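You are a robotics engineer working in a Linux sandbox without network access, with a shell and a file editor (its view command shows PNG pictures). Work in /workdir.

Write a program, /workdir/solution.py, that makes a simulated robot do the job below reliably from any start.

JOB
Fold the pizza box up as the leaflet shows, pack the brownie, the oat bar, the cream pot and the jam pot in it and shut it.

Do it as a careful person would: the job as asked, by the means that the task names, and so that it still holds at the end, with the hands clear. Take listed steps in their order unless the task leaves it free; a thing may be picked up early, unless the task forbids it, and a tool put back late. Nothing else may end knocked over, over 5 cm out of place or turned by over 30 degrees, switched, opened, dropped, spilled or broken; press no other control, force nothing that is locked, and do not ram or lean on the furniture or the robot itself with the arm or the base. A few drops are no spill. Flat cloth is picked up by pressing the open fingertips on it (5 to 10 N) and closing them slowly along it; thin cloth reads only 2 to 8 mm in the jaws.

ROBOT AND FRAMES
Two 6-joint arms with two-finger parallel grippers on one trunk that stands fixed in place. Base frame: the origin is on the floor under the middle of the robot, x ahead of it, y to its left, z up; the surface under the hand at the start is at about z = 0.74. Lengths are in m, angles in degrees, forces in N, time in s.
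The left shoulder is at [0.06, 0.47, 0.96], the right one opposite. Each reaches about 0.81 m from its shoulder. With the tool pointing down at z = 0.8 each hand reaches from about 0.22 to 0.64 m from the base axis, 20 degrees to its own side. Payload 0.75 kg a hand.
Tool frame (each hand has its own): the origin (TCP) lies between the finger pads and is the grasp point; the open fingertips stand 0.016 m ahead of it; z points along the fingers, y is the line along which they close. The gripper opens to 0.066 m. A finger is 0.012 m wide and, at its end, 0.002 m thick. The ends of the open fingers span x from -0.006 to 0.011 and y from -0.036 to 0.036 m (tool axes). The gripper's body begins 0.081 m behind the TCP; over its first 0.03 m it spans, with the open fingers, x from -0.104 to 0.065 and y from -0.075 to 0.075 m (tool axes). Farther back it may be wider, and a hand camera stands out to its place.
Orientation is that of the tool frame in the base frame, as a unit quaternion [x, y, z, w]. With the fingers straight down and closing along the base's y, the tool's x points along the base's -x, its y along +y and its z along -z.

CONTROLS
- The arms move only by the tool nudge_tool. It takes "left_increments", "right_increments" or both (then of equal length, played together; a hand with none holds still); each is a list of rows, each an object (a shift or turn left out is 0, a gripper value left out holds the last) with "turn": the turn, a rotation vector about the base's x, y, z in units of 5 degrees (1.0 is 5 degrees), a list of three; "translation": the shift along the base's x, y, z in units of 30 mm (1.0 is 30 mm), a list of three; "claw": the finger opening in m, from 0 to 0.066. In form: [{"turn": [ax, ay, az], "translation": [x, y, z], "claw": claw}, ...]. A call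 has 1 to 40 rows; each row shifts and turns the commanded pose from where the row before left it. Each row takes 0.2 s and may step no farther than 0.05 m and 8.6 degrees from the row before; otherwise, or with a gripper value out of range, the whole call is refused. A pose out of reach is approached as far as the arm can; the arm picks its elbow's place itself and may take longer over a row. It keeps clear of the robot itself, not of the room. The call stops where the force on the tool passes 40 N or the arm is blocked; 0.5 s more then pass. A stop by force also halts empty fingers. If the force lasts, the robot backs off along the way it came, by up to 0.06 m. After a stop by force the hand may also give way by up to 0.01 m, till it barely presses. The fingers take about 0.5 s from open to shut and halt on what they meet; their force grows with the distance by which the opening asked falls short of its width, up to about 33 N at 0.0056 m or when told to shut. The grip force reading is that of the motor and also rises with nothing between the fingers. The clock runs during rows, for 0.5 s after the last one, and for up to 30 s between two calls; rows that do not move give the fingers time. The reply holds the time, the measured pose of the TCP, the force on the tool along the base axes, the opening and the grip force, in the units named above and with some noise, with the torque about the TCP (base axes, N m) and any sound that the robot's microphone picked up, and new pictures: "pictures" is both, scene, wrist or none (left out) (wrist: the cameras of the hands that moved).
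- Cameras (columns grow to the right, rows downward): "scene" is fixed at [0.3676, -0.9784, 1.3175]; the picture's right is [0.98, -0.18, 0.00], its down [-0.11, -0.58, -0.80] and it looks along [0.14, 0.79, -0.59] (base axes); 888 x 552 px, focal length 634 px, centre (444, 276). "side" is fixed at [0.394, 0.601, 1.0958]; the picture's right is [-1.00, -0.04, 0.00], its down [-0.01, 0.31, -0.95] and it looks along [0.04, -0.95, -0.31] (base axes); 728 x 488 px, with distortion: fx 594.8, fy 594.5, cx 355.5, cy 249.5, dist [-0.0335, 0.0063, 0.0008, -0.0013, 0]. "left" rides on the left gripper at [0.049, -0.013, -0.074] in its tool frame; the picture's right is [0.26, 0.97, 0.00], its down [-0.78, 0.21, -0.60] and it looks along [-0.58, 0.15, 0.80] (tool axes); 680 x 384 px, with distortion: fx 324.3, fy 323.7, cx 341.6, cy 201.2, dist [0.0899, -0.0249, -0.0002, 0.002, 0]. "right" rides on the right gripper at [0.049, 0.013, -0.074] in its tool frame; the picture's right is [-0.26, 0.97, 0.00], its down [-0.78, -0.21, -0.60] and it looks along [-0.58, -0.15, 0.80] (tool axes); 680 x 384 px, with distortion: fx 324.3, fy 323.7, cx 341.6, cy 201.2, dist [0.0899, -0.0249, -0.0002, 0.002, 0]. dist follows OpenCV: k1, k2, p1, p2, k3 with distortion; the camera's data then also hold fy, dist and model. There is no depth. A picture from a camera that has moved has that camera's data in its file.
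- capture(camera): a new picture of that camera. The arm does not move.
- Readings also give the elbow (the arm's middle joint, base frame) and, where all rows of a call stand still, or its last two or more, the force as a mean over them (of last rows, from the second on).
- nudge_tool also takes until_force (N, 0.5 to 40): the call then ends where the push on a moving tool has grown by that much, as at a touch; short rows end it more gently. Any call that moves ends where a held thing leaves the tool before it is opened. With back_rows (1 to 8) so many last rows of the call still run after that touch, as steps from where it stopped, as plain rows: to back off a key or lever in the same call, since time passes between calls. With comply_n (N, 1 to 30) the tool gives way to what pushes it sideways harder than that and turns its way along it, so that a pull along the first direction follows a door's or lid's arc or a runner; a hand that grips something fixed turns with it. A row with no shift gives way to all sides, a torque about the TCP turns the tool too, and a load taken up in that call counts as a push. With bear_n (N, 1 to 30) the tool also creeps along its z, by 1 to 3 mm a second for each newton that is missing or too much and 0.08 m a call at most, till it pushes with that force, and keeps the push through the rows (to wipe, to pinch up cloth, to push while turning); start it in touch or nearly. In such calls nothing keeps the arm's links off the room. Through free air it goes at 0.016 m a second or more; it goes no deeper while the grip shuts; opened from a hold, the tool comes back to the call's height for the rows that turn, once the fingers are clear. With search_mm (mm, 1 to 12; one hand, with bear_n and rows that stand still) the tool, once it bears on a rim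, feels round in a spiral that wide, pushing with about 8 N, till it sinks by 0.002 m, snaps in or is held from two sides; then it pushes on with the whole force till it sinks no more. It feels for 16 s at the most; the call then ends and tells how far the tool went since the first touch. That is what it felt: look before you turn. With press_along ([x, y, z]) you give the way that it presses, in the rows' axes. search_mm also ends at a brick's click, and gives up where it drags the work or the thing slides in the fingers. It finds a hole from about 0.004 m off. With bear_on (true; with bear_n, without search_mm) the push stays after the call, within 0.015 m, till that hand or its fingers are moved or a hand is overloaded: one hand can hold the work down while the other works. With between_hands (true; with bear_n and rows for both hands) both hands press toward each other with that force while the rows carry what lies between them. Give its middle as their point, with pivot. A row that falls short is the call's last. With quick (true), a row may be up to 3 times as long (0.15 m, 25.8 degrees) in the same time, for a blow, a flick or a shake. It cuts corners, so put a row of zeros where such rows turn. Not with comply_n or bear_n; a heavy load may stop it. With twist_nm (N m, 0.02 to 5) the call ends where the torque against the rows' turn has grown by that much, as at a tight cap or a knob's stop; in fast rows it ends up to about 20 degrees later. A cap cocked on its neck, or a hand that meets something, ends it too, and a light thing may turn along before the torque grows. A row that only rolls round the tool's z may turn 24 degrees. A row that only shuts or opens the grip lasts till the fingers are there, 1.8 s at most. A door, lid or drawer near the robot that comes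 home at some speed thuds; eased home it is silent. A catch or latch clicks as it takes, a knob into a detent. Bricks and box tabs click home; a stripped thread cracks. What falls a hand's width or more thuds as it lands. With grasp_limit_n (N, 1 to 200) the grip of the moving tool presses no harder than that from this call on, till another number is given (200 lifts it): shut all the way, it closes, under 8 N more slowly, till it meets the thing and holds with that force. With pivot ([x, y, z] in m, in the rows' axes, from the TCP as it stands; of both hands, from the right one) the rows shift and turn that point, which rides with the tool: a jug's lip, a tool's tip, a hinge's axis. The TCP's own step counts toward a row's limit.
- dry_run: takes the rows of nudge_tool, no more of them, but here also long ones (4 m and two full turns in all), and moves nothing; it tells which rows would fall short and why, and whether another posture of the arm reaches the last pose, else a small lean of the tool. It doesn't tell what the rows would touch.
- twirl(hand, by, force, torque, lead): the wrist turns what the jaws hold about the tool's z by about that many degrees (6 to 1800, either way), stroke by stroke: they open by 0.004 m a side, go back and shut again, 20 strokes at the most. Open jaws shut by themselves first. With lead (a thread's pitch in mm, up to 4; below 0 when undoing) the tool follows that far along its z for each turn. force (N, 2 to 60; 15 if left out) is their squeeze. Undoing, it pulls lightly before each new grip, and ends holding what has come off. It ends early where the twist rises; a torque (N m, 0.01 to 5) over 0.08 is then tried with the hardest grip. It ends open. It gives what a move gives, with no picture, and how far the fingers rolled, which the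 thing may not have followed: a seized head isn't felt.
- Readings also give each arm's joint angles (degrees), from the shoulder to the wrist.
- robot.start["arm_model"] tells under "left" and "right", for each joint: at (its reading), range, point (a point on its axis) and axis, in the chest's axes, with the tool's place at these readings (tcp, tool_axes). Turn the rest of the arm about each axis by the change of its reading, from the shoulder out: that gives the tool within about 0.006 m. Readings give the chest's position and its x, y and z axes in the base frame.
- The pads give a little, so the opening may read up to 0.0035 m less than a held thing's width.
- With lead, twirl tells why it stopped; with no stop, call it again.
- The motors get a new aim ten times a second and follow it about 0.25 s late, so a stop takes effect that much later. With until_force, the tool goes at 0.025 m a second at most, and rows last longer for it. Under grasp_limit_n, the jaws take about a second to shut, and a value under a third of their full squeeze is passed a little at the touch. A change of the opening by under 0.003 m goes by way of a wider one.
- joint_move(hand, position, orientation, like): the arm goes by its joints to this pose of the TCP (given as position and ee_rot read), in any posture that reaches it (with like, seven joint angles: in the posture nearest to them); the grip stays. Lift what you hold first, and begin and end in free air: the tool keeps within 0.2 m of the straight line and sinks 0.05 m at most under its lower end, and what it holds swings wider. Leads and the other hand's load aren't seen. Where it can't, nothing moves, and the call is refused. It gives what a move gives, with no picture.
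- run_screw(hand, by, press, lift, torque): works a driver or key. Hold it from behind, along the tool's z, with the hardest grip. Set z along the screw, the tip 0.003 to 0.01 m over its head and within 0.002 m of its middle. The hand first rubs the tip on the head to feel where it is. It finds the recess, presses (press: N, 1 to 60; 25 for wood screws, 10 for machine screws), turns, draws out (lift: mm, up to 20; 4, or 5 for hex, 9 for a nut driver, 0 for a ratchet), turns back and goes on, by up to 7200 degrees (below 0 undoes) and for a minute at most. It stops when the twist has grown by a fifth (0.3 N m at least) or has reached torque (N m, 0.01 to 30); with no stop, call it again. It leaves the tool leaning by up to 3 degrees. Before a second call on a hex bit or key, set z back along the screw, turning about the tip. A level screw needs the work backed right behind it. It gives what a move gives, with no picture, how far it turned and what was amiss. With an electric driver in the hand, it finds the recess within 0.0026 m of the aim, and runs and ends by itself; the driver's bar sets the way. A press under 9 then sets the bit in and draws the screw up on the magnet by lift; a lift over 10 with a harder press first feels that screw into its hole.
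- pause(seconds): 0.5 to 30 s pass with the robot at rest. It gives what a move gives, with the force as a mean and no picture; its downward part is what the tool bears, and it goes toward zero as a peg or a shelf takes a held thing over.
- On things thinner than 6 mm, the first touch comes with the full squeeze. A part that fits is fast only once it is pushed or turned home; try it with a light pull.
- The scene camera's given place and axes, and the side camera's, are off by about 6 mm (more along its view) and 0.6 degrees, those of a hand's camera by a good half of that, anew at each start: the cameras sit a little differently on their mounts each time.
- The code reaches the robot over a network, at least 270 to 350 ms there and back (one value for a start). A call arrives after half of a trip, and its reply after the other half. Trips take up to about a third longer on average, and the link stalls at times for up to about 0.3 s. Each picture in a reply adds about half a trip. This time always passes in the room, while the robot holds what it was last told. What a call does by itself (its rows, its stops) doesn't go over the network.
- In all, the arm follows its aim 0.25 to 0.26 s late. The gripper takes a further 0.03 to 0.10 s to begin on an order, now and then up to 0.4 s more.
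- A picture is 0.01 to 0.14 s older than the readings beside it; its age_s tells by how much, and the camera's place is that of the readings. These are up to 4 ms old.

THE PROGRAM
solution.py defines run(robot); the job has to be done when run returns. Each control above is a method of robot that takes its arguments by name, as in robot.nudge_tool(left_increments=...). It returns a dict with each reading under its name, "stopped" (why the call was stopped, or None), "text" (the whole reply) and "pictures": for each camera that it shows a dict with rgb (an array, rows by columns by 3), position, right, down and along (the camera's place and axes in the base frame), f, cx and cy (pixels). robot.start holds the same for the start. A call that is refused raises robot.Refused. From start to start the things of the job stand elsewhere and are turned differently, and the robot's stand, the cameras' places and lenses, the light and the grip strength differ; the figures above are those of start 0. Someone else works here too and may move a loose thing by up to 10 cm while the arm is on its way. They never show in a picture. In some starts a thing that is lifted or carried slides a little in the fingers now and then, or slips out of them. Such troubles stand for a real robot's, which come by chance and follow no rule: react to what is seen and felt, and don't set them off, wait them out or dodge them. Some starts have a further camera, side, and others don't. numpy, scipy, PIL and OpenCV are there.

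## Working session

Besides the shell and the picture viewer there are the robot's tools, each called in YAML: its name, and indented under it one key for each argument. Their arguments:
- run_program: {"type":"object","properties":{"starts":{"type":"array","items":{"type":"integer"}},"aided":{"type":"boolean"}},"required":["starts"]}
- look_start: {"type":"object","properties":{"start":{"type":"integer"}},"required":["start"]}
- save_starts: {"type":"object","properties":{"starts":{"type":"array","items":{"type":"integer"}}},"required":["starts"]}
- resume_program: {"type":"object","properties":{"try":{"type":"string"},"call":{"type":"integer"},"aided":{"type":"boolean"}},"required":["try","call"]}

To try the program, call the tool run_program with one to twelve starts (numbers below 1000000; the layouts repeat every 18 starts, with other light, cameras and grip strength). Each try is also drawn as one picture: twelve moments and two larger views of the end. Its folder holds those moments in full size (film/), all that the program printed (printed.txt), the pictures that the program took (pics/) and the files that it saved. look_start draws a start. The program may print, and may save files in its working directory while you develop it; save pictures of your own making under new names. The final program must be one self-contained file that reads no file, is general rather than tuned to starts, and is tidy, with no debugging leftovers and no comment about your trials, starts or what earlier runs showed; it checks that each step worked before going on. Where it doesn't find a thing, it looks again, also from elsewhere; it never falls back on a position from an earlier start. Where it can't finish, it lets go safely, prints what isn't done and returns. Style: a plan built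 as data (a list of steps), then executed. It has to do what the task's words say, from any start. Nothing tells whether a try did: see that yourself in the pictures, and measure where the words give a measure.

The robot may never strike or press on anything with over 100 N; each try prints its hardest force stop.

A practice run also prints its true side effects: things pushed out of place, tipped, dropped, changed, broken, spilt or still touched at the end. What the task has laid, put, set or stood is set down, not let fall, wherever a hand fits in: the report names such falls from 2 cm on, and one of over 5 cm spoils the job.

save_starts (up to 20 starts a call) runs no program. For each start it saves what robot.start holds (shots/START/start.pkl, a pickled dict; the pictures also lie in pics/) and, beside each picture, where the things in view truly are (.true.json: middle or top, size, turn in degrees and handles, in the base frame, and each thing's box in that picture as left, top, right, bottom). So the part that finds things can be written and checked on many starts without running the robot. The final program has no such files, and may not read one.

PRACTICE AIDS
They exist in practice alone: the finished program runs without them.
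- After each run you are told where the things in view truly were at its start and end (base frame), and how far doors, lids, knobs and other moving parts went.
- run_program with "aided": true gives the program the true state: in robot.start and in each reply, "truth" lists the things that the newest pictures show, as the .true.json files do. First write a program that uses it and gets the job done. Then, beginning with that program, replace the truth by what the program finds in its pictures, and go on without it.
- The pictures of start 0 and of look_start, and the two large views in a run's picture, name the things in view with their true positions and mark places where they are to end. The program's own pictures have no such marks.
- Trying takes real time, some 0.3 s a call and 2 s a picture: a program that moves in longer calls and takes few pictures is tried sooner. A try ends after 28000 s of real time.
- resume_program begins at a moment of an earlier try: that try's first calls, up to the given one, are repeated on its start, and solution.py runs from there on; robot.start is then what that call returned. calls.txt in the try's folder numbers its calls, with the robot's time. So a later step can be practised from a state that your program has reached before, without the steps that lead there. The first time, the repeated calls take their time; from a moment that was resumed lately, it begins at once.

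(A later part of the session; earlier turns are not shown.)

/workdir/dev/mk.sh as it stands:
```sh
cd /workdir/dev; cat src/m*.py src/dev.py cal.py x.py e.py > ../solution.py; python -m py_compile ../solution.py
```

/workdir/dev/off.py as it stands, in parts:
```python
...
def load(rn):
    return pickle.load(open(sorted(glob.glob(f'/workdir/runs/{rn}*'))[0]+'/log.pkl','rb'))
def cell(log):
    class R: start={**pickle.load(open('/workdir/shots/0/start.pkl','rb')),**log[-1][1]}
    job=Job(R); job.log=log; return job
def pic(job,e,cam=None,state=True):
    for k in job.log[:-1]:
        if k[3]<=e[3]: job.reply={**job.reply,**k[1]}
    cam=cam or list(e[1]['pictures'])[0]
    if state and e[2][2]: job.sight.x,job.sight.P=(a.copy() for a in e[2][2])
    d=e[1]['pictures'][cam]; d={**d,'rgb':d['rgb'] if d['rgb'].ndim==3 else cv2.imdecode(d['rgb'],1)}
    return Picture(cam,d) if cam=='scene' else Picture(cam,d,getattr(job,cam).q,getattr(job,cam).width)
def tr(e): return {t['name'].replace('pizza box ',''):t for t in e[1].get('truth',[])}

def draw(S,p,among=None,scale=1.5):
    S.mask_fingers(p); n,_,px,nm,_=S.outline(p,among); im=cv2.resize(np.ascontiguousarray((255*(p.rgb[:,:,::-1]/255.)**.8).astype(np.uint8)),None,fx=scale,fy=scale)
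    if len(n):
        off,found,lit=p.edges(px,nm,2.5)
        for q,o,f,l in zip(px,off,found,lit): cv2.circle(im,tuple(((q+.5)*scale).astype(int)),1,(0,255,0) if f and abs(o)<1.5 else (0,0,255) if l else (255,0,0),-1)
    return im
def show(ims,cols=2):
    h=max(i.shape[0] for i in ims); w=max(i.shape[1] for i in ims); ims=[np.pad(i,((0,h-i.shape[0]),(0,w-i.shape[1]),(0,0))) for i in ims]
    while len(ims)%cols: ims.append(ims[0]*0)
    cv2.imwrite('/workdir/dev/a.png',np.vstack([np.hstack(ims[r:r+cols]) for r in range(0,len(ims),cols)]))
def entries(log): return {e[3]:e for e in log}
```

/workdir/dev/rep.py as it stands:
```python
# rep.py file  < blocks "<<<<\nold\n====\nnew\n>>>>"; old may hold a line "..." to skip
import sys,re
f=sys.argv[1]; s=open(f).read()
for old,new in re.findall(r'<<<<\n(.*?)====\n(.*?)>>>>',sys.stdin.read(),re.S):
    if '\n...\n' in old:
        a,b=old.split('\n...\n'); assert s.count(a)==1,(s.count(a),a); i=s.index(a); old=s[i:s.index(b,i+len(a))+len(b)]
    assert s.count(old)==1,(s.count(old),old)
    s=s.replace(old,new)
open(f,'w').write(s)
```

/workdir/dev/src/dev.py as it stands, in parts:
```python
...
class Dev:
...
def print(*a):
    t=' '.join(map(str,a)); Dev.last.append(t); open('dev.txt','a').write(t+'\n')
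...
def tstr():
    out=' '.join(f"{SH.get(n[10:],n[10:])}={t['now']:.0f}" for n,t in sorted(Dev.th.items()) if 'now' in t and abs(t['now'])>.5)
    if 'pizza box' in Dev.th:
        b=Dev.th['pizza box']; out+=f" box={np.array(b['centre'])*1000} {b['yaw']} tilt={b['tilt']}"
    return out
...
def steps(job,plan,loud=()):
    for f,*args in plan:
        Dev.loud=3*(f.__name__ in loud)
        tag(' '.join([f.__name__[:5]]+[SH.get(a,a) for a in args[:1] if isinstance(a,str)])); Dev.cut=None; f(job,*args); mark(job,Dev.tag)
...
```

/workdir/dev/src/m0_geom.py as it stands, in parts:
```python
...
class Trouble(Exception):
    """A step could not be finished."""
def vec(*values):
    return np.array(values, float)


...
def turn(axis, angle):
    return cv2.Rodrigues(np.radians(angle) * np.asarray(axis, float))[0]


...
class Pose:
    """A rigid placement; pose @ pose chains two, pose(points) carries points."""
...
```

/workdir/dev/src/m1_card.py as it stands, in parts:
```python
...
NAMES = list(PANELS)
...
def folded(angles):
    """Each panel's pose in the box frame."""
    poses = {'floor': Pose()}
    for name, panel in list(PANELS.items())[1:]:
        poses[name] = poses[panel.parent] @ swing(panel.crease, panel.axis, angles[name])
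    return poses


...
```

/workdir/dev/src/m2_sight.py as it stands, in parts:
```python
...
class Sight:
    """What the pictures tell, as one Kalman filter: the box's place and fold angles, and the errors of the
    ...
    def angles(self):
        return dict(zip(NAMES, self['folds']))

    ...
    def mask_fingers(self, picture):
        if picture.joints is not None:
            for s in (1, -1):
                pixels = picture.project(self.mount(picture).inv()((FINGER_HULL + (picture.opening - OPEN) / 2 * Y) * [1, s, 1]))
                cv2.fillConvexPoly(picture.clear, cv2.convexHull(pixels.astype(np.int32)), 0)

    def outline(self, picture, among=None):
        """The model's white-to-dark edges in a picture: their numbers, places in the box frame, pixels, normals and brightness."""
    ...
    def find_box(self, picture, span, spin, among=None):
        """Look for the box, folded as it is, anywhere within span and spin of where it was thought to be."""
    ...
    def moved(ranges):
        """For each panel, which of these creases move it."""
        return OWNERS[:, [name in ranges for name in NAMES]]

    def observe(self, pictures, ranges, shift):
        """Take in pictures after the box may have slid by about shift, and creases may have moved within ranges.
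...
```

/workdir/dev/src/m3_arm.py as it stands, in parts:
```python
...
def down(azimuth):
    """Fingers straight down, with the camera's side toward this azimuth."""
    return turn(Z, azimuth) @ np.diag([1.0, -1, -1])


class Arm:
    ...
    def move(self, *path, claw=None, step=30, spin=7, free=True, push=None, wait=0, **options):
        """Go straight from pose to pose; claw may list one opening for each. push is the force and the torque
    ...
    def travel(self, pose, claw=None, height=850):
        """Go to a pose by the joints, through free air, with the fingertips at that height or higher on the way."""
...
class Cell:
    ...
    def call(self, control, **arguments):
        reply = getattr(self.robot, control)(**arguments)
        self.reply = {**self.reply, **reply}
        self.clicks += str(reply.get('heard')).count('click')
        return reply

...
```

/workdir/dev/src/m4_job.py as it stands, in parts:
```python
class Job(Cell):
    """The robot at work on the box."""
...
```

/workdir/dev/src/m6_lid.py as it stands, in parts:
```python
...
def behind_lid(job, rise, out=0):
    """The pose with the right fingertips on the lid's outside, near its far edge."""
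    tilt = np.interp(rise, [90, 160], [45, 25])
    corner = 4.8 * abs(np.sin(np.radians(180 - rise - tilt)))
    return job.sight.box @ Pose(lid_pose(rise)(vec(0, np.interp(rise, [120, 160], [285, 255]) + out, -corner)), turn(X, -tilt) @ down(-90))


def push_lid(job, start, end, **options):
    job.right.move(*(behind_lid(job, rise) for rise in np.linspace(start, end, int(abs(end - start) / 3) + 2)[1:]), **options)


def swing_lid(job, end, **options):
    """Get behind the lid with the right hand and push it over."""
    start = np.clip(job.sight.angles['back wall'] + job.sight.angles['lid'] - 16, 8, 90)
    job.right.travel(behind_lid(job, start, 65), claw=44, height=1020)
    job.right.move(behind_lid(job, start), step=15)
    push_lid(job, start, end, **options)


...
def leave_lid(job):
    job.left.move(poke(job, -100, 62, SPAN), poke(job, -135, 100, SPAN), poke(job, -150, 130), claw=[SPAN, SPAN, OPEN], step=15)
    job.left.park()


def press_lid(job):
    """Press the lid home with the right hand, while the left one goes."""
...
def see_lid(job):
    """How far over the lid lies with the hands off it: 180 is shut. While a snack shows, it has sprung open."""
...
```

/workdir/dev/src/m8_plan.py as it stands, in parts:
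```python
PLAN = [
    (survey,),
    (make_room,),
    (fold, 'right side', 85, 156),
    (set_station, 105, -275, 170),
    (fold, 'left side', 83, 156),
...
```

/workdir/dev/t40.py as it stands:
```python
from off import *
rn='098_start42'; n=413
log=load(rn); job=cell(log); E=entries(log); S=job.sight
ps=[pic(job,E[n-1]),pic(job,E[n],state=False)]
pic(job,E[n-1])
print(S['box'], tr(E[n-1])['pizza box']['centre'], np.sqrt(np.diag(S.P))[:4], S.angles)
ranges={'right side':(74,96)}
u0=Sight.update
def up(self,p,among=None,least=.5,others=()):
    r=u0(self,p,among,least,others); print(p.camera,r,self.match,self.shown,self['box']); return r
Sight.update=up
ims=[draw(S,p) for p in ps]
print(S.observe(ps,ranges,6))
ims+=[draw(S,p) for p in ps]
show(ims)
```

View /workdir/dev/a.png

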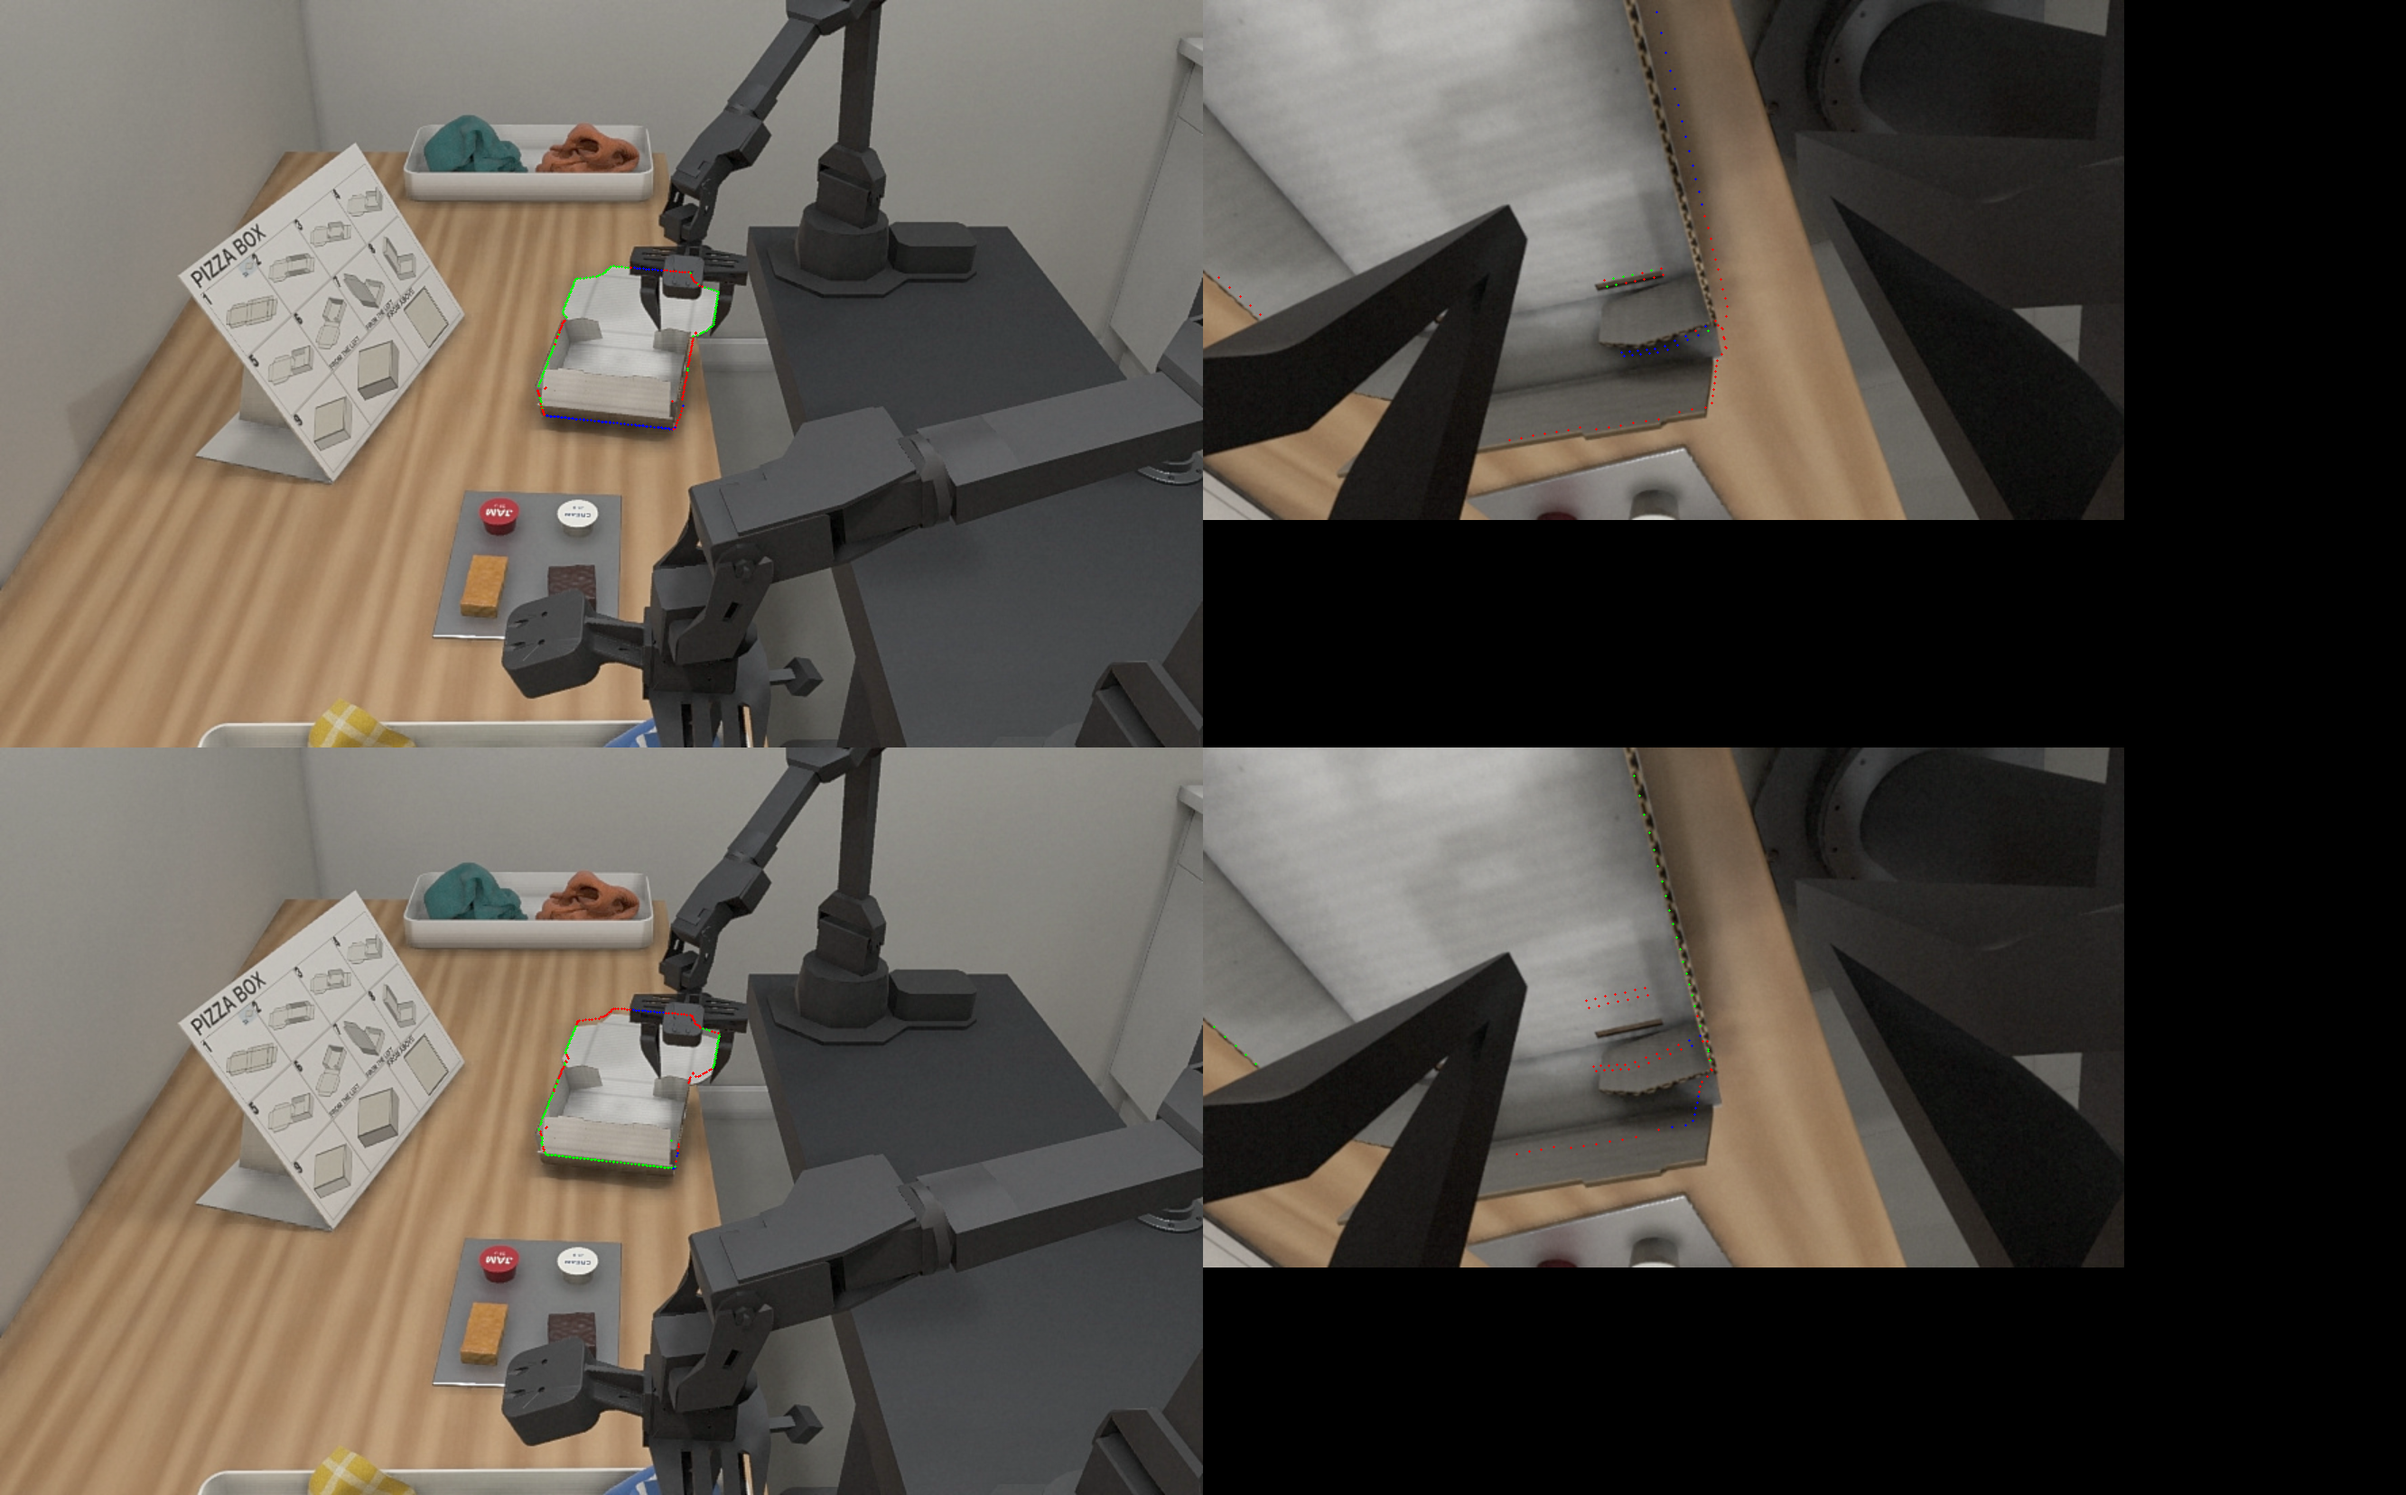

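```bash
cd /workdir/dev; cat bench2.py; ls ../runs | tail -40 | tr '\n' ' '; cat > t41.py <<'E'
from off import *
rn='098_start42'; n=419
log=load(rn); job=cell(log); E=entries(log); S=job.sight
ims=[]
u0=Sight.update
def up(self,p,among=None,least=.5,others=()):
    b=self['box'].copy(); r=u0(self,p,among,least,others); print(' ',p.camera,r,np.round(self.match,2),round(self.shown),b,self['box']); return r
Sight.update=up
for n in (416,419,422):
    ps=[pic(job,E[n-1]),pic(job,E[n],state=False)]
    pic(job,E[n-1])
    print(n,S['box'], tr(E[n-1])['pizza box']['centre'], np.sqrt(np.diag(S.P))[:4], S['folds'])
    if n==419: ims+=[draw(S,p) for p in ps]
    print(S.observe(ps,{},2))
    print(S.find_box(ps[0],130,36,None))
    if n==419:
        S.x[1]+=20; ims+=[draw(S,p) for p in ps]
show(ims)
E
python3 t41.py
```

```text
# bench2.py patchfile every run...  : redo logged looks from a shifted prior
from off import *
from multiprocessing import Pool
import off; exec(open(sys.argv[1]).read(),vars(off)); EVERY=int(sys.argv[2])
SH={'right side':'RS','left side':'LS','right front ear':'RFE','left front ear':'LFE','right back ear':'RBE','left back ear':'LBE','front wall':'FW','wall top':'WT','inner wall':'IW','back wall':'BW','right lid wing':'RW','left lid wing':'LW','lid flap':'LF'}
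LONG={v:k for k,v in SH.items()}
def one(rn):
    log=load(rn); E=entries(log); job=cell(log); S=job.sight; res=[]
    st=pickle.load(open(glob.glob(f'/workdir/runs/{rn}*')[0]+'/states.pkl','rb'))
    ns=[n for n in sorted(st) if n>12 and E[n][2][0]=='capture' and 'pizza box' in st[n]['th'] and 'pack' not in E[n][0][:0]]
    es={n:st[n]['x'][:2]-1000*np.array(st[n]['th']['pizza box']['centre'][:2]) for n in ns}; med=np.median(list(es.values()),0)
    for j,n in enumerate(ns):
        th={k[10:]:v['now'] for k,v in st[n]['th'].items() if 'now' in v}; S.x,S.P=st[n]['x'].copy(),st[n]['P'].copy()
        tagn=E[n][0]
        if j%EVERY and not tagn.startswith('set_s'): continue
        two=E[n-1][2][0]=='capture' and E[n-1][2][1]['camera']!=E[n][2][1]['camera']
        if not two and S.angles['back wall']<15 or any(abs(S.angles[k]-th.get(k,S.angles[k]))>14 for k in NAMES): continue
        if np.linalg.norm(es[n]-med)>6: S.x[:2]-=es[n]-med
        ps=[pic(job,E[m],state=False) for m in ((n-1,n) if two else (n,))]
        if any(p.camera=='left' or p.joints is not None and p.opening<50 for p in ps): continue
        ref=S.x.copy(); rnd=np.random.default_rng(n); S.x[[0,1,3]]+=rnd.normal(size=3)*[9,9,2]
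        ranges={}
        if tagn.startswith('fold'): k=LONG[tagn.split()[1]]; ranges={k:(max(-2,S.angles[k]-40),S.angles[k]+16)} if S.angles[k]>12 else {}
        if tagn.startswith('set_s'): k='right side'; ranges={k:S.angles[k]+vec(-8,8)} if S.angles[k]>60 else {}
        ok=S.observe(ps,ranges,12); d=(S.x-ref)[[0,1,3]]
        res.append((rn[-7:],n,tagn,ok,d,{SH[k]:(round(S.angles[k]),th.get(k)) for k in ranges},S.match[0]))
    return res
if __name__=='__main__':
    t=time.time()
    with Pool(2) as P: R=sum(P.map(one,sys.argv[3:],1),[])
    G=[r for r in R if r[3]]; errs=[abs(a-b) for r in G for a,b in r[5].values() if b is not None]
    for r in R:
        if not r[3] or np.abs(r[4]).max()>4 or any(b is not None and abs(a-b)>7 for a,b in r[5].values()): print(*r[:6])
    print(len(R),'rejected',len(R)-len(G),'wrong place',sum(np.abs(r[4]).max()>4 for r in G),'median shift %.2f'%np.median([np.linalg.norm(r[4][:2]) for r in G]),'angle err %.2f'%np.mean(errs),'>7:',sum(e>7 for e in errs),'match %.2f'%np.mean([r[6] for r in G]),'t=%.0f'%(time.time()-t))
091_start20 091_start21 091_start22 091_start24 091_start25 091_start26 091_start27 091_start30 091_start31 091_start32 091_start33 092_start21 093_start21 094_start21 095_start21 096_start21 097_start36 097_start38 097_start39 097_start41 097_start43 097_start44 097_start46 097_start47 097_start49 097_start51 097_start52 097_start53 098_start37 098_start40 098_start42 098_start45 098_start48 098_start50 098_start56 098_start57 098_start62 098_start67 098_start69 098_start70 416 [ 393.9 -312.9  739.6  169.3] [0.393, -0.291, 0.741] [3.8 4.2 1.8 0.4] [ 0.  56.8 53.9  1.7 -0.  -0.   0.  84.4 80.2 87.2  0.  -0.  75.  77.  88.1  0.  -0. ]
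  scene False [  0.5 150.    0.1] 180 [ 393.9 -312.9  739.6  169.3] [ 393.9 -312.9  739.6  169.3]
  right False [ 0.3 24.   0. ] 82 [ 393.9 -312.9  739.6  169.3] [ 393.9 -312.9  739.6  169.3]
False
  scene False [  0.5 151.    0.1] 180 [ 393.9 -312.9  739.6  169.3] [ 393.9 -312.9  739.6  169.3]
  scene False [  0.5 150.    0.1] 179 [ 403.9 -312.9  739.6  166.3] [ 403.9 -312.9  739.6  166.3]
  scene False [  0.5 149.    0.1] 183 [ 393.9 -312.9  739.6  172.3] [ 393.9 -312.9  739.6  172.3]
  scene False [  0.5 149.    0.1] 179 [ 393.9 -312.9  739.6  163.3] [ 393.9 -312.9  739.6  163.3]
False
419 [ 394.2 -315.7  739.6  169.3] [0.393, -0.291, 0.741] [4.9 5.4 1.8 0.8] [ 0.  56.7 53.9  1.7 -0.  -0.   0.  84.9 80.2 87.2  0.  -0.  75.3 77.  88.1  0.  -0. ]
  scene True [  0.9 146.    0.1] 165 [ 394.2 -315.7  739.6  169.3] [ 396.  -305.5  739.6  169.4]
  right True [  0.9 235.    0. ] 241 [ 396.  -305.5  739.6  169.4] [ 397.3 -293.9  739.6  169.5]
False
  scene False [  0.5 143.    0.1] 184 [ 394.2 -315.7  739.6  169.3] [ 394.2 -315.7  739.6  169.3]
  scene False [  0.5 142.    0.1] 184 [ 404.2 -315.7  739.6  166.3] [ 404.2 -315.7  739.6  166.3]
  scene False [  0.5 143.    0.2] 185 [ 394.2 -305.7  739.6  172.3] [ 394.2 -305.7  739.6  172.3]
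  scene False [  0.5 144.    0.1] 184 [ 404.2 -315.7  739.6  163.3] [ 404.2 -315.7  739.6  163.3]
False
422 [ 394.2 -315.7  739.6  169.3] [0.393, -0.291, 0.741] [5.3 5.8 1.8 1. ] [ 0.  56.7 53.9  1.7 -0.  -0.   0.  84.9 80.2 87.2  0.  -0.  75.3 77.  88.1  0.  -0. ]
  scene False [  0.5 145.    0.1] 185 [ 394.2 -315.7  739.6  169.3] [ 394.2 -315.7  739.6  169.3]
  right True [  0.9 217.    0. ] 234 [ 394.2 -315.7  739.6  169.3] [ 397.5 -293.8  739.6  169.5]
False
  scene False [  0.5 145.    0.1] 184 [ 394.2 -315.7  739.6  169.3] [ 394.2 -315.7  739.6  169.3]
  scene False [  0.5 146.    0.1] 184 [ 404.2 -315.7  739.6  166.3] [ 404.2 -315.7  739.6  166.3]
  scene False [  0.5 145.    0.1] 184 [ 394.2 -305.7  739.6  172.3] [ 394.2 -305.7  739.6  172.3]
  scene False [  0.5 146.    0.1] 184 [ 404.2 -315.7  739.6  163.3] [ 404.2 -315.7  739.6  163.3]
False
```

```bash
cd /workdir/dev; echo "" > p_none.py; R="097_start36 097_start39 097_start43 097_start49 098_start42 098_start40 098_start57 098_start70"; python3 bench2.py p_none.py 2 $R 2>&1 | cut -c1-200 | tail -25
python3 rep.py src/m2_sight.py <<'E'
<<<<
            n, points, pixels, normals, _ = self.outline(picture, among)
            if len(n) >= 12:
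                some = np.linspace(0, len(n) - 1, min(len(n), 160)).astype(int)
====
            n, points, pixels, normals, bright = self.outline(picture, among)
            if len(n) >= 12:
                some = sample(bright, min(len(n), 160))
>>>>
<<<<
        _, points, pixels, normals, _ = self.outline(picture, among)
        some = np.linspace(0, len(points) - 1, 100).astype(int)
====
        self.mask_fingers(picture)
        _, points, pixels, normals, bright = self.outline(picture, among)
        if len(points) < 12:
            return False
        some = sample(bright, 100)
>>>>
<<<<
def finger_edges():
====
def sample(weights, count):
    """So many entries, evenly spread by their weights."""
    return np.searchsorted(np.cumsum(weights), (np.arange(count) + 0.5) / count * weights.sum())


def finger_edges():
>>>>
E
python3 t40.py;  python3 bench2.py p_none.py 2 $R 2>&1 | cut -c1-200 | tail -25
```

```text
start36 692 pack oat bar True [ 4.2 -2.8  0.2] {}
start36 768 pack cream pot True [ 3.9 -4.   0. ] {}
start36 773 check True [ 3.6 -4.9  0. ] {}
start36 779 check True [ 3.8 -4.8 -0. ] {}
start43 502 fold RW True [ 0.9  0.1 -0. ] {'RW': (85, 95.6)}
start43 798 pack cream pot False [11.1 16.   2.1] {}
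start42 168 fold_ LFE True [-0.   0.1 -0. ] {'LFE': (7, 40.1)}
start40 461 fold RW True [-0.  0.  0.] {'RW': (86, 95.5)}
start57 176 fold_ LFE True [-0. -0. -0.] {'LFE': (2, 39.7)}
301 rejected 1 wrong place 4 median shift 0.11 angle err 1.44 >7: 4 match 0.87 t=297
[ 395.  -293.8  739.6  169.8] [0.393, -0.291, 0.741] [3.6 3.7 1.8 0.3] {'floor': np.float64(0.0), 'front wall': np.float64(57.072087412530344), 'wall top': np.float64(53.535258667981076), 'inner wall': np.float64(1.6232612080090214), 'back wall': np.float64(-0.0006344832416811876), 'lid': np.float64(-0.0006043656325559921), 'lid flap': np.float64(6.127238487104689e-05), 'right side': np.float64(78.15508435674644), 'right front ear': np.float64(80.2258211697986), 'right back ear': np.float64(87.22167108100399), 'right lid wing': np.float64(0.00015767277678126014), 'right tab': np.float64(-5.25804261488806e-05), 'left side': np.float64(74.2247815539526), 'left front ear': np.float64(76.95950417468593), 'left back ear': np.float64(88.10416043890373), 'left lid wing': np.float64(0.00024385273710936768), 'left tab': np.float64(-1.954248089841073e-05)}
scene True (np.float64(0.7418712674187128), np.int64(116), np.float64(0.06469992293612248)) 150.7 [ 396.9 -293.7  739.6  169.6]
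right True (np.float64(0.7446808510638298), np.int64(35), np.float64(0.0)) 47.0 [ 397.8 -292.3  739.6  169.5]
scene True (np.float64(0.715256331068561), np.int64(120), np.float64(0.05778953902437189)) 161.89999999999998 [ 397.8 -292.4  739.6  169.5]
right True (np.float64(0.691358024691358), np.int64(56), np.float64(0.00016189719561809376)) 81.0 [ 397.8 -292.6  739.6  169.5]
True
Still running in the background as job /tmp/bash_jobs.1000/ca774c8367dd (pid 14654).
```

```bash
cd /workdir/dev; awk '/MARK.*check/{f=1} f' ../runs/098_start40/dev.log | sed -E 's/ (FW|IW|LBE|LFE|LS|RBE|RFE|RS|WT)=[0-9-]+//g; s/dr=\[[^]]*\]//; s/ tilt=0//' | cut -c1-190 | sed -n 9,70p; cat /tmp/bash_jobs.1000/ca774c8367dd/stdout | tail -12
```

```text
792 shut_ r p=[  1.2 -20.3  85.7] d=[ 1.2  0.1 -2.3]  F=[-8. -4. -1.] w=44.0 g=0   BW=41 LW=91 lid=71 LF=73 RW=95 box=[ 403. -207.  741.] -173.0
793 shut_ r p=[  0.4 -19.5  86.8] d=[ 0.4  0.9 -1.1]  F=[ 2.  0. -3.] w=43.9 g=0   BW=41 LW=91 lid=70 LF=73 RW=95 box=[ 403. -207.  741.] -173.0
794 shut_ l p=[  8.5 -76.2 104.8] d=[-1.5  2.3 -1.2]  F=[  7. -14.   1.] w=28.1 g=0   BW=41 LW=91 lid=69 LF=73 RW=95 box=[ 403. -207.  741.] -173.0
795 shut_ l p=[  9.5 -74.6 103.4] d=[-0.5  0.9  0.3]  F=[  7. -15.  -0.] w=28.1 g=0   BW=41 LW=91 lid=69 LF=73 RW=95 box=[ 403. -207.  741.] -173.0
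796 shut_ l p=[ 10.2 -72.8  93.4] d=[0.2 0.7 1.4]  F=[ 1. -5.  1.] w=28.1 g=0   BW=41 LW=91 lid=71 LF=74 RW=95 box=[ 403. -207.  741.] -173.0
797 shut_ l p=[ 10.9 -74.8  88.6] d=[ 0.9 -1.3 -3.4]  F=[ 3. -5.  1.] w=28.1 g=0   BW=41 LW=91 lid=72 LF=74 RW=95 box=[ 403. -207.  741.] -173.0
798 shut_ l p=[  9.8 -72.9  94.1] d=[-0.2  0.7  2. ]  F=[  6. -15.   0.] w=28.1 g=0   BW=41 LW=91 lid=71 LF=74 RW=95 box=[ 403. -207.  741.] -173.0
799 shut_ r p=[ -0.2 119.4  10.4] d=[-0.2 -2.   4.4]  F=[-3. -0.  3.] w=43.9 g=0   BW=89 LW=91 lid=71 LF=74 RW=95 box=[ 403. -207.  741.] -173.0
800 shut_ r p=[  1.3 107.8   2.9] d=[ 1.3  2.4 -1.1]  F=[6. 3. 3.] w=43.8 g=0   BW=89 LW=91 lid=71 LF=75 RW=95 box=[ 403. -207.  741.] -173.0
801 shut_ r p=[ -0.  106.2   3.6] d=[-0.   0.8 -0.4]  F=[6. 3. 1.] w=44.1 g=0   BW=91 LW=91 lid=70 LF=78 RW=95 box=[ 404. -206.  741.] -173.0
802 shut_ r p=[ -1.  106.1   0.5] d=[-1.   0.7  0.5]  F=[-4.  4. 22.] w=44.0 g=0   BW=91 LW=91 lid=70 LF=80 RW=95 box=[ 404. -206.  741.] -173.0
803 shut_ l p=[  9.  -70.8  85.7] d=[-1.  -2.2  0.6]  F=[  5. -16.   2.] w=28.6 g=2   BW=90 LW=91 lid=72 LF=88 RW=95 box=[ 404. -206.  741.] -173.0
804 shut_ l p=[  8.8 -68.2  84.7] d=[-1.2  0.3 -0.3]  F=[  6. -14.   2.] w=27.8 g=1   BW=90 LW=91 lid=73 LF=96 RW=95 box=[ 404. -206.  741.] -173.0
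805 shut_ l p=[  8.9 -67.8  85.3] d=[-1.1  0.7  0.2]  F=[ 0. -5.  2.] w=27.9 g=0   BW=90 LW=91 lid=73 LF=96 RW=95 box=[ 404. -206.  741.] -173.0
806 shut_ l p=[ 10.  -69.   84.3] d=[-0.  -0.5 -0.7]  F=[-6. 10.  0.] w=27.8 g=1   BW=90 LW=91 lid=73 LF=94 RW=95 box=[ 404. -206.  741.] -173.0
807 shut_ l p=[ 10.3 -67.4  76.5] d=[ 0.3 -0.8  0.5]  F=[  6. -16.   3.] w=28.3 g=2   BW=90 LW=91 lid=75 LF=100 RW=95 box=[ 404. -206.  741.] -173.0
808 shut_ l p=[ 10.  -64.1  69.4] d=[-0.   2.4  3.4]  F=[ 0. -2.  3.] w=28.1 g=1   BW=90 LW=91 lid=78 LF=112 RW=95 box=[ 404. -206.  741.] -173.0
809 shut_ l p=[ 11.2 -67.6  61.4] d=[ 1.2 -1.  -4.7]  F=[-3.  5.  3.] w=28.6 g=2   BW=91 LW=91 lid=81 LF=103 RW=95 box=[ 404. -206.  741.] -173.0
810 shut_ l p=[ 10.8 -67.7  65. ] d=[ 0.8 -1.1 -1. ]  F=[  7. -16.   0.] w=28.1 g=1   BW=90 LW=91 lid=80 LF=104 RW=95 box=[ 404. -206.  741.] -173.0
811 shut_ l p=[ 10.2 -66.   68.5] d=[0.2 0.5 2.5]  F=[  6. -15.   1.] w=28.1 g=1   BW=90 LW=91 lid=79 LF=108 RW=95 box=[ 404. -205.  741.] -173.0
812 shut_ l p=[  9.2 -67.3  56.8] d=[-0.8  0.2 -0.7]  F=[-1.  1.  5.] w=28.3 g=2   BW=90 LW=91 lid=83 LF=106 RW=95 box=[ 405. -205.  741.] -173.0
813 shut_ l p=[ 11.1 -73.5  53.5] d=[ 1.1  1.  -4. ]  F=[-6. 16. -1.] w=27.3 g=0   BW=87 LW=91 lid=88 LF=90 RW=95 box=[ 403. -202.  741.] -173.0
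814 shut_ l p=[ 10.4 -76.1  55.1] d=[ 0.4 -1.6 -2.4]  F=[ 3. -6. -3.] w=27.6 g=0   BW=87 LW=91 lid=88 LF=89 RW=95 box=[ 403. -201.  741.] -173.0
815 shut_ l p=[  8.4 -73.9  56.9] d=[-1.6  0.6 -0.6]  F=[-6. 14. -3.] w=27.7 g=1   BW=87 LW=91 lid=88 LF=89 RW=95 box=[ 403. -201.  741.] -173.0
816 shut_ l p=[ 10.8 -75.   55.8] d=[ 0.8 -0.5 -1.7]  F=[-6. 15. -3.] w=27.6 g=0   BW=87 LW=91 lid=88 LF=89 RW=95 box=[ 403. -201.  741.] -173.0
817 shut_ r p=[  0.5 103.2   1.8] d=[ 0.5 -2.2 -1.2]  F=[ 3.  1. -5.] w=44.0 g=0   BW=87 LW=91 lid=88 LF=89 RW=95 box=[ 403. -200.  741.] -173.0
818 shut_ r p=[ -3.1 190.7 128.1] d=[-3.1 -4.7 -1.9]  F=[ 1. -1. -5.] w=43.9 g=0   BW=87 LW=91 lid=88 LF=89 RW=95 box=[ 403. -200.  741.] -173.0
  share 819 shut_ 1.00 BW=87 LW=91 lid=88 LF=89 RW=95 box=[ 403. -200.  741.] -173.0
FLAPIN 819 True BW=87 LW=91 lid=88 LF=89 RW=95 box=[ 403. -200.  741.] -173.0
820 shut_ r p=[  1.9 -16.6 112.6] d=[1.9 3.8 4.7]  F=[6. 2. 1.] w=43.9 g=0   BW=87 LW=91 lid=88 LF=89 RW=95 box=[ 403. -200.  741.] -173.0
821 shut_ r p=[ -0.5 -25.7  73.1] d=[-0.5 -0.6  0.4]  F=[2. 0. 3.] w=43.9 g=0   BW=87 LW=91 lid=88 LF=89 RW=95 box=[ 403. -200.  741.] -173.0
822 shut_ r p=[  0.1 -28.1  52.6] d=[ 0.1 -0.  -0.1]  F=[-2.  0.  4.] w=43.8 g=0   BW=87 LW=91 lid=91 LF=88 RW=95 box=[ 403. -200.  741.] -173.0
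823 shut_ l p=[  10.7 -147.9  132.2] d=[0.7 2.1 2.2]  F=[-6.  9. -2.] w=65.6 g=0   BW=87 LW=91 lid=92 LF=88 RW=95 box=[ 403. -200.  741.] -173.0
824 shut_ l p=[ -66.7 -714.6  257.2] d=[-4.9  6.3 17.6]  F=[-7. -0.  2.] w=65.6 g=0   BW=87 LW=91 lid=92 LF=87 RW=95 box=[ 403. -200.  741.] -173.0
825 shut_ r p=[  1.1 -28.1  46.3] d=[ 1.1  0.2 -0.4]  F=[-1.  0.  4.] w=44.0 g=0   BW=87 LW=91 lid=94 LF=85 RW=95 box=[ 403. -200.  741.] -173.0
826 shut_ r p=[  1.5 -28.2  45. ] d=[ 1.5  0.2 -1.7]  F=[6. 3. 4.] w=43.9 g=0   BW=87 LW=91 lid=95 LF=85 RW=95 box=[ 403. -200.  741.] -173.0
827 shut_ r p=[ -0.7 -28.3  45.7] d=[-0.7  0.1 -1. ]  F=[ 4.  2. -1.] w=43.9 g=0   BW=87 LW=91 lid=95 LF=85 RW=95 box=[ 403. -200.  741.] -173.0
828 shut_ r p=[ -1.1 -28.6  46.7] d=[-1.1 -0.3 -0. ]  F=[ 2.  1. -5.] w=43.9 g=0   BW=87 LW=91 lid=95 LF=85 RW=95 box=[ 403. -200.  741.] -173.0
829 shut_ r p=[ -0.7 -29.4 102.9] d=[ 0.4 -0.8 -3.8]  F=[ 1.  1. -5.] w=43.9 g=0   BW=87 LW=91 lid=95 LF=85 RW=95 box=[ 403. -200.  741.] -173.0
830 shut_ r p=[ 66.8 -19.1 244.3] d=[-2.7 -0.6  5.3]  F=[-3. -2.  3.] w=65.9 g=0   BW=87 LW=91 lid=95 LF=85 RW=95 box=[ 403. -200.  741.] -173.0
  spot 831 shut_ r brownie 30 0.00 [ 441. -233.  743.] 
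  spot 831 shut_ r oat bar 30 0.00 [ 463. -144.  743.] 
  spot 831 shut_ r jam pot 30 0.01 [ 341. -192.  743.] 
  spot 831 shut_ r cream pot 30 0.01 [ 327. -225.  743.] 
  see 833 shut_ /95/84 lid=94/95 box=[ 402. -199.  187.] e=[-0.8  1.1] t=1754
834 shut_ r p=[ 99.3 217.5 275.5] d=[-1.  -2.8  5.9]  F=[-7. -0.  2.] w=65.9 g=0   BW=87 LW=91 lid=95 LF=85 RW=95 box=[ 403. -200.  741.] -173.0
MARK 834 shut_ t=1762
END BW=87 LW=91 lid=95 LF=85 RW=95 box=[ 403. -200.  741.] -173.0
right True (np.float64(0.691358024691358), np.int64(56), np.float64(0.00016189719561809376)) 81.0 [ 397.8 -292.6  739.6  169.5]
True
start36 692 pack oat bar True [ 4.2 -2.8  0.2] {}
start36 768 pack cream pot True [ 3.9 -4.   0. ] {}
start36 773 check True [ 3.6 -4.9  0. ] {}
start36 779 check True [ 3.9 -4.8 -0. ] {}
start43 502 fold RW True [ 0.9  0.1 -0. ] {'RW': (85, 95.6)}
start43 798 pack cream pot False [11.1 16.   2.1] {}
start42 168 fold_ LFE True [-0.   0.1 -0. ] {'LFE': (7, 40.1)}
start40 461 fold RW True [-0.  0.  0.] {'RW': (86, 95.5)}
start57 176 fold_ LFE True [-0. -0. -0.] {'LFE': (2, 39.7)}
301 rejected 1 wrong place 4 median shift 0.11 angle err 1.43 >7: 4 match 0.87 t=300
```

```bash
cd /workdir/dev; python3 rep.py src/m4_job.py <<'E'
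<<<<
            if sight.observe(pictures, ranges, shift):
                return
            if sight.find_box(pictures[0], 130, 36, ~sight.moved(ranges).any(1)) and sight.observe(pictures, ranges, 3):
                return
====
            if sight.observe(pictures, ranges, shift + 5 * attempt):
                return
            for picture in pictures[:attempt + 1]:
                if sight.find_box(picture, 130, 36, ~sight.moved(ranges).any(1)) and sight.observe(pictures, ranges, 3):
                    return
>>>>
E
python3 rep.py src/m6_lid.py <<'E'
<<<<
def lid_pose(rise):
    """The lid's pose in the box frame, with its plane so far up from lying open: first the back wall turns, then the lid on it."""
    return folded({**dict.fromkeys(NAMES, 0), 'back wall': min(rise, 90), 'lid': max(0, rise - 90)})['lid']
====
def lid_pose(rise, wall=90):
    """The lid's pose in the box frame, with its plane so far up from lying open: first the back wall turns, up to wall, then the lid on it."""
    return folded({**dict.fromkeys(NAMES, 0), 'back wall': min(rise, wall), 'lid': max(0, rise - wall)})['lid']
>>>>
<<<<
    job.right.move(*(behind_lid(job, rise) for rise in np.linspace(start, end, int(abs(end - start) / 3) + 2)[1:]), **options)
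====
    return job.right.move(*(behind_lid(job, rise) for rise in np.linspace(start, end, int(abs(end - start) / 3) + 2)[1:]), **options)
>>>>
<<<<
    push_lid(job, start, end, **options)


def raise_lid(job):
====
    return push_lid(job, start, end, **options)


def swing_bent_lid(job):
    """Push over a lid whose crease has set: near the crease at first, or it would give there and leave the back wall leaning."""
    def touch(wall, lid, y=158, clear=0):
        return job.sight.box @ Pose(lid_pose(wall + lid, wall)(vec(0, y, -3.4 - clear)), turn(X, -45) @ down(-90))

    start = job.sight.angles['back wall'] - 10, job.sight.angles['lid']
    job.right.travel(touch(*start, clear=35), claw=44, height=1020)
    return job.right.move(*(touch(*angles) for angles in np.linspace(start, (90, 66), 16)), touch(90, 68, 190, 2), behind_lid(job, 160), step=8)


def raise_lid(job):
>>>>
<<<<
    swing_lid(job, 160)
====
    if (swing_bent_lid(job) if sight.angles['lid'] > 30 else swing_lid(job, 160))['stopped']:
        raise Trouble('the lid is jammed')
>>>>
<<<<
'lid': (52, 6), 'lid flap': (68, 8)})
====
'lid': (49, 4), 'lid flap': (66, 8)})
>>>>
<<<<
        if rise >= 168 or flap_is_in(job):
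            press_lid(job)
        else:
            leave_lid(job)
        rise = see_lid(job)
        if rise > 174:
====
        tucked = rise >= 168 or flap_is_in(job)
        if tucked:
            press_lid(job)
        else:
            leave_lid(job)
        rise = see_lid(job)
        if tucked and rise > 174:
>>>>
E
cat > e_inj.py <<'E'
def main(robot):
    global poke, flap_is_in
    job=Job(robot); Dev.th={t['name']:t for t in robot.start.get('truth',[])}
    mode=[1,1,2,1,0,2][int(abs(robot.start['left_position'][0]*1e4)+abs(robot.start['right_position'][1]*1e4))%6]
    steps(job,PLAN[:1]); print('edge',job.edge,'MODE',mode)
    steps(job,PLAN[1:-1],('lock_front',))
    poke0,in0,calls=poke,flap_is_in,[]
    def flap_is_in(job):
        v=in0(job); calls.append(v); print('FLAPIN',Dev.n,v,tstr()); return v and not (mode==0 and len(calls)==1)
    def poke(job,y,z,opening=0):
        return poke0(job,y-(9 if mode==1 and not calls and opening and z<80 else 32 if mode==2 and not calls and opening else 0),z,opening)
    steps(job,PLAN[-1:],('shut_lid',))
    job.call('pause',seconds=10)
E
cp e_inj.py e.py; sh mk.sh
```

```text
(no output)
```

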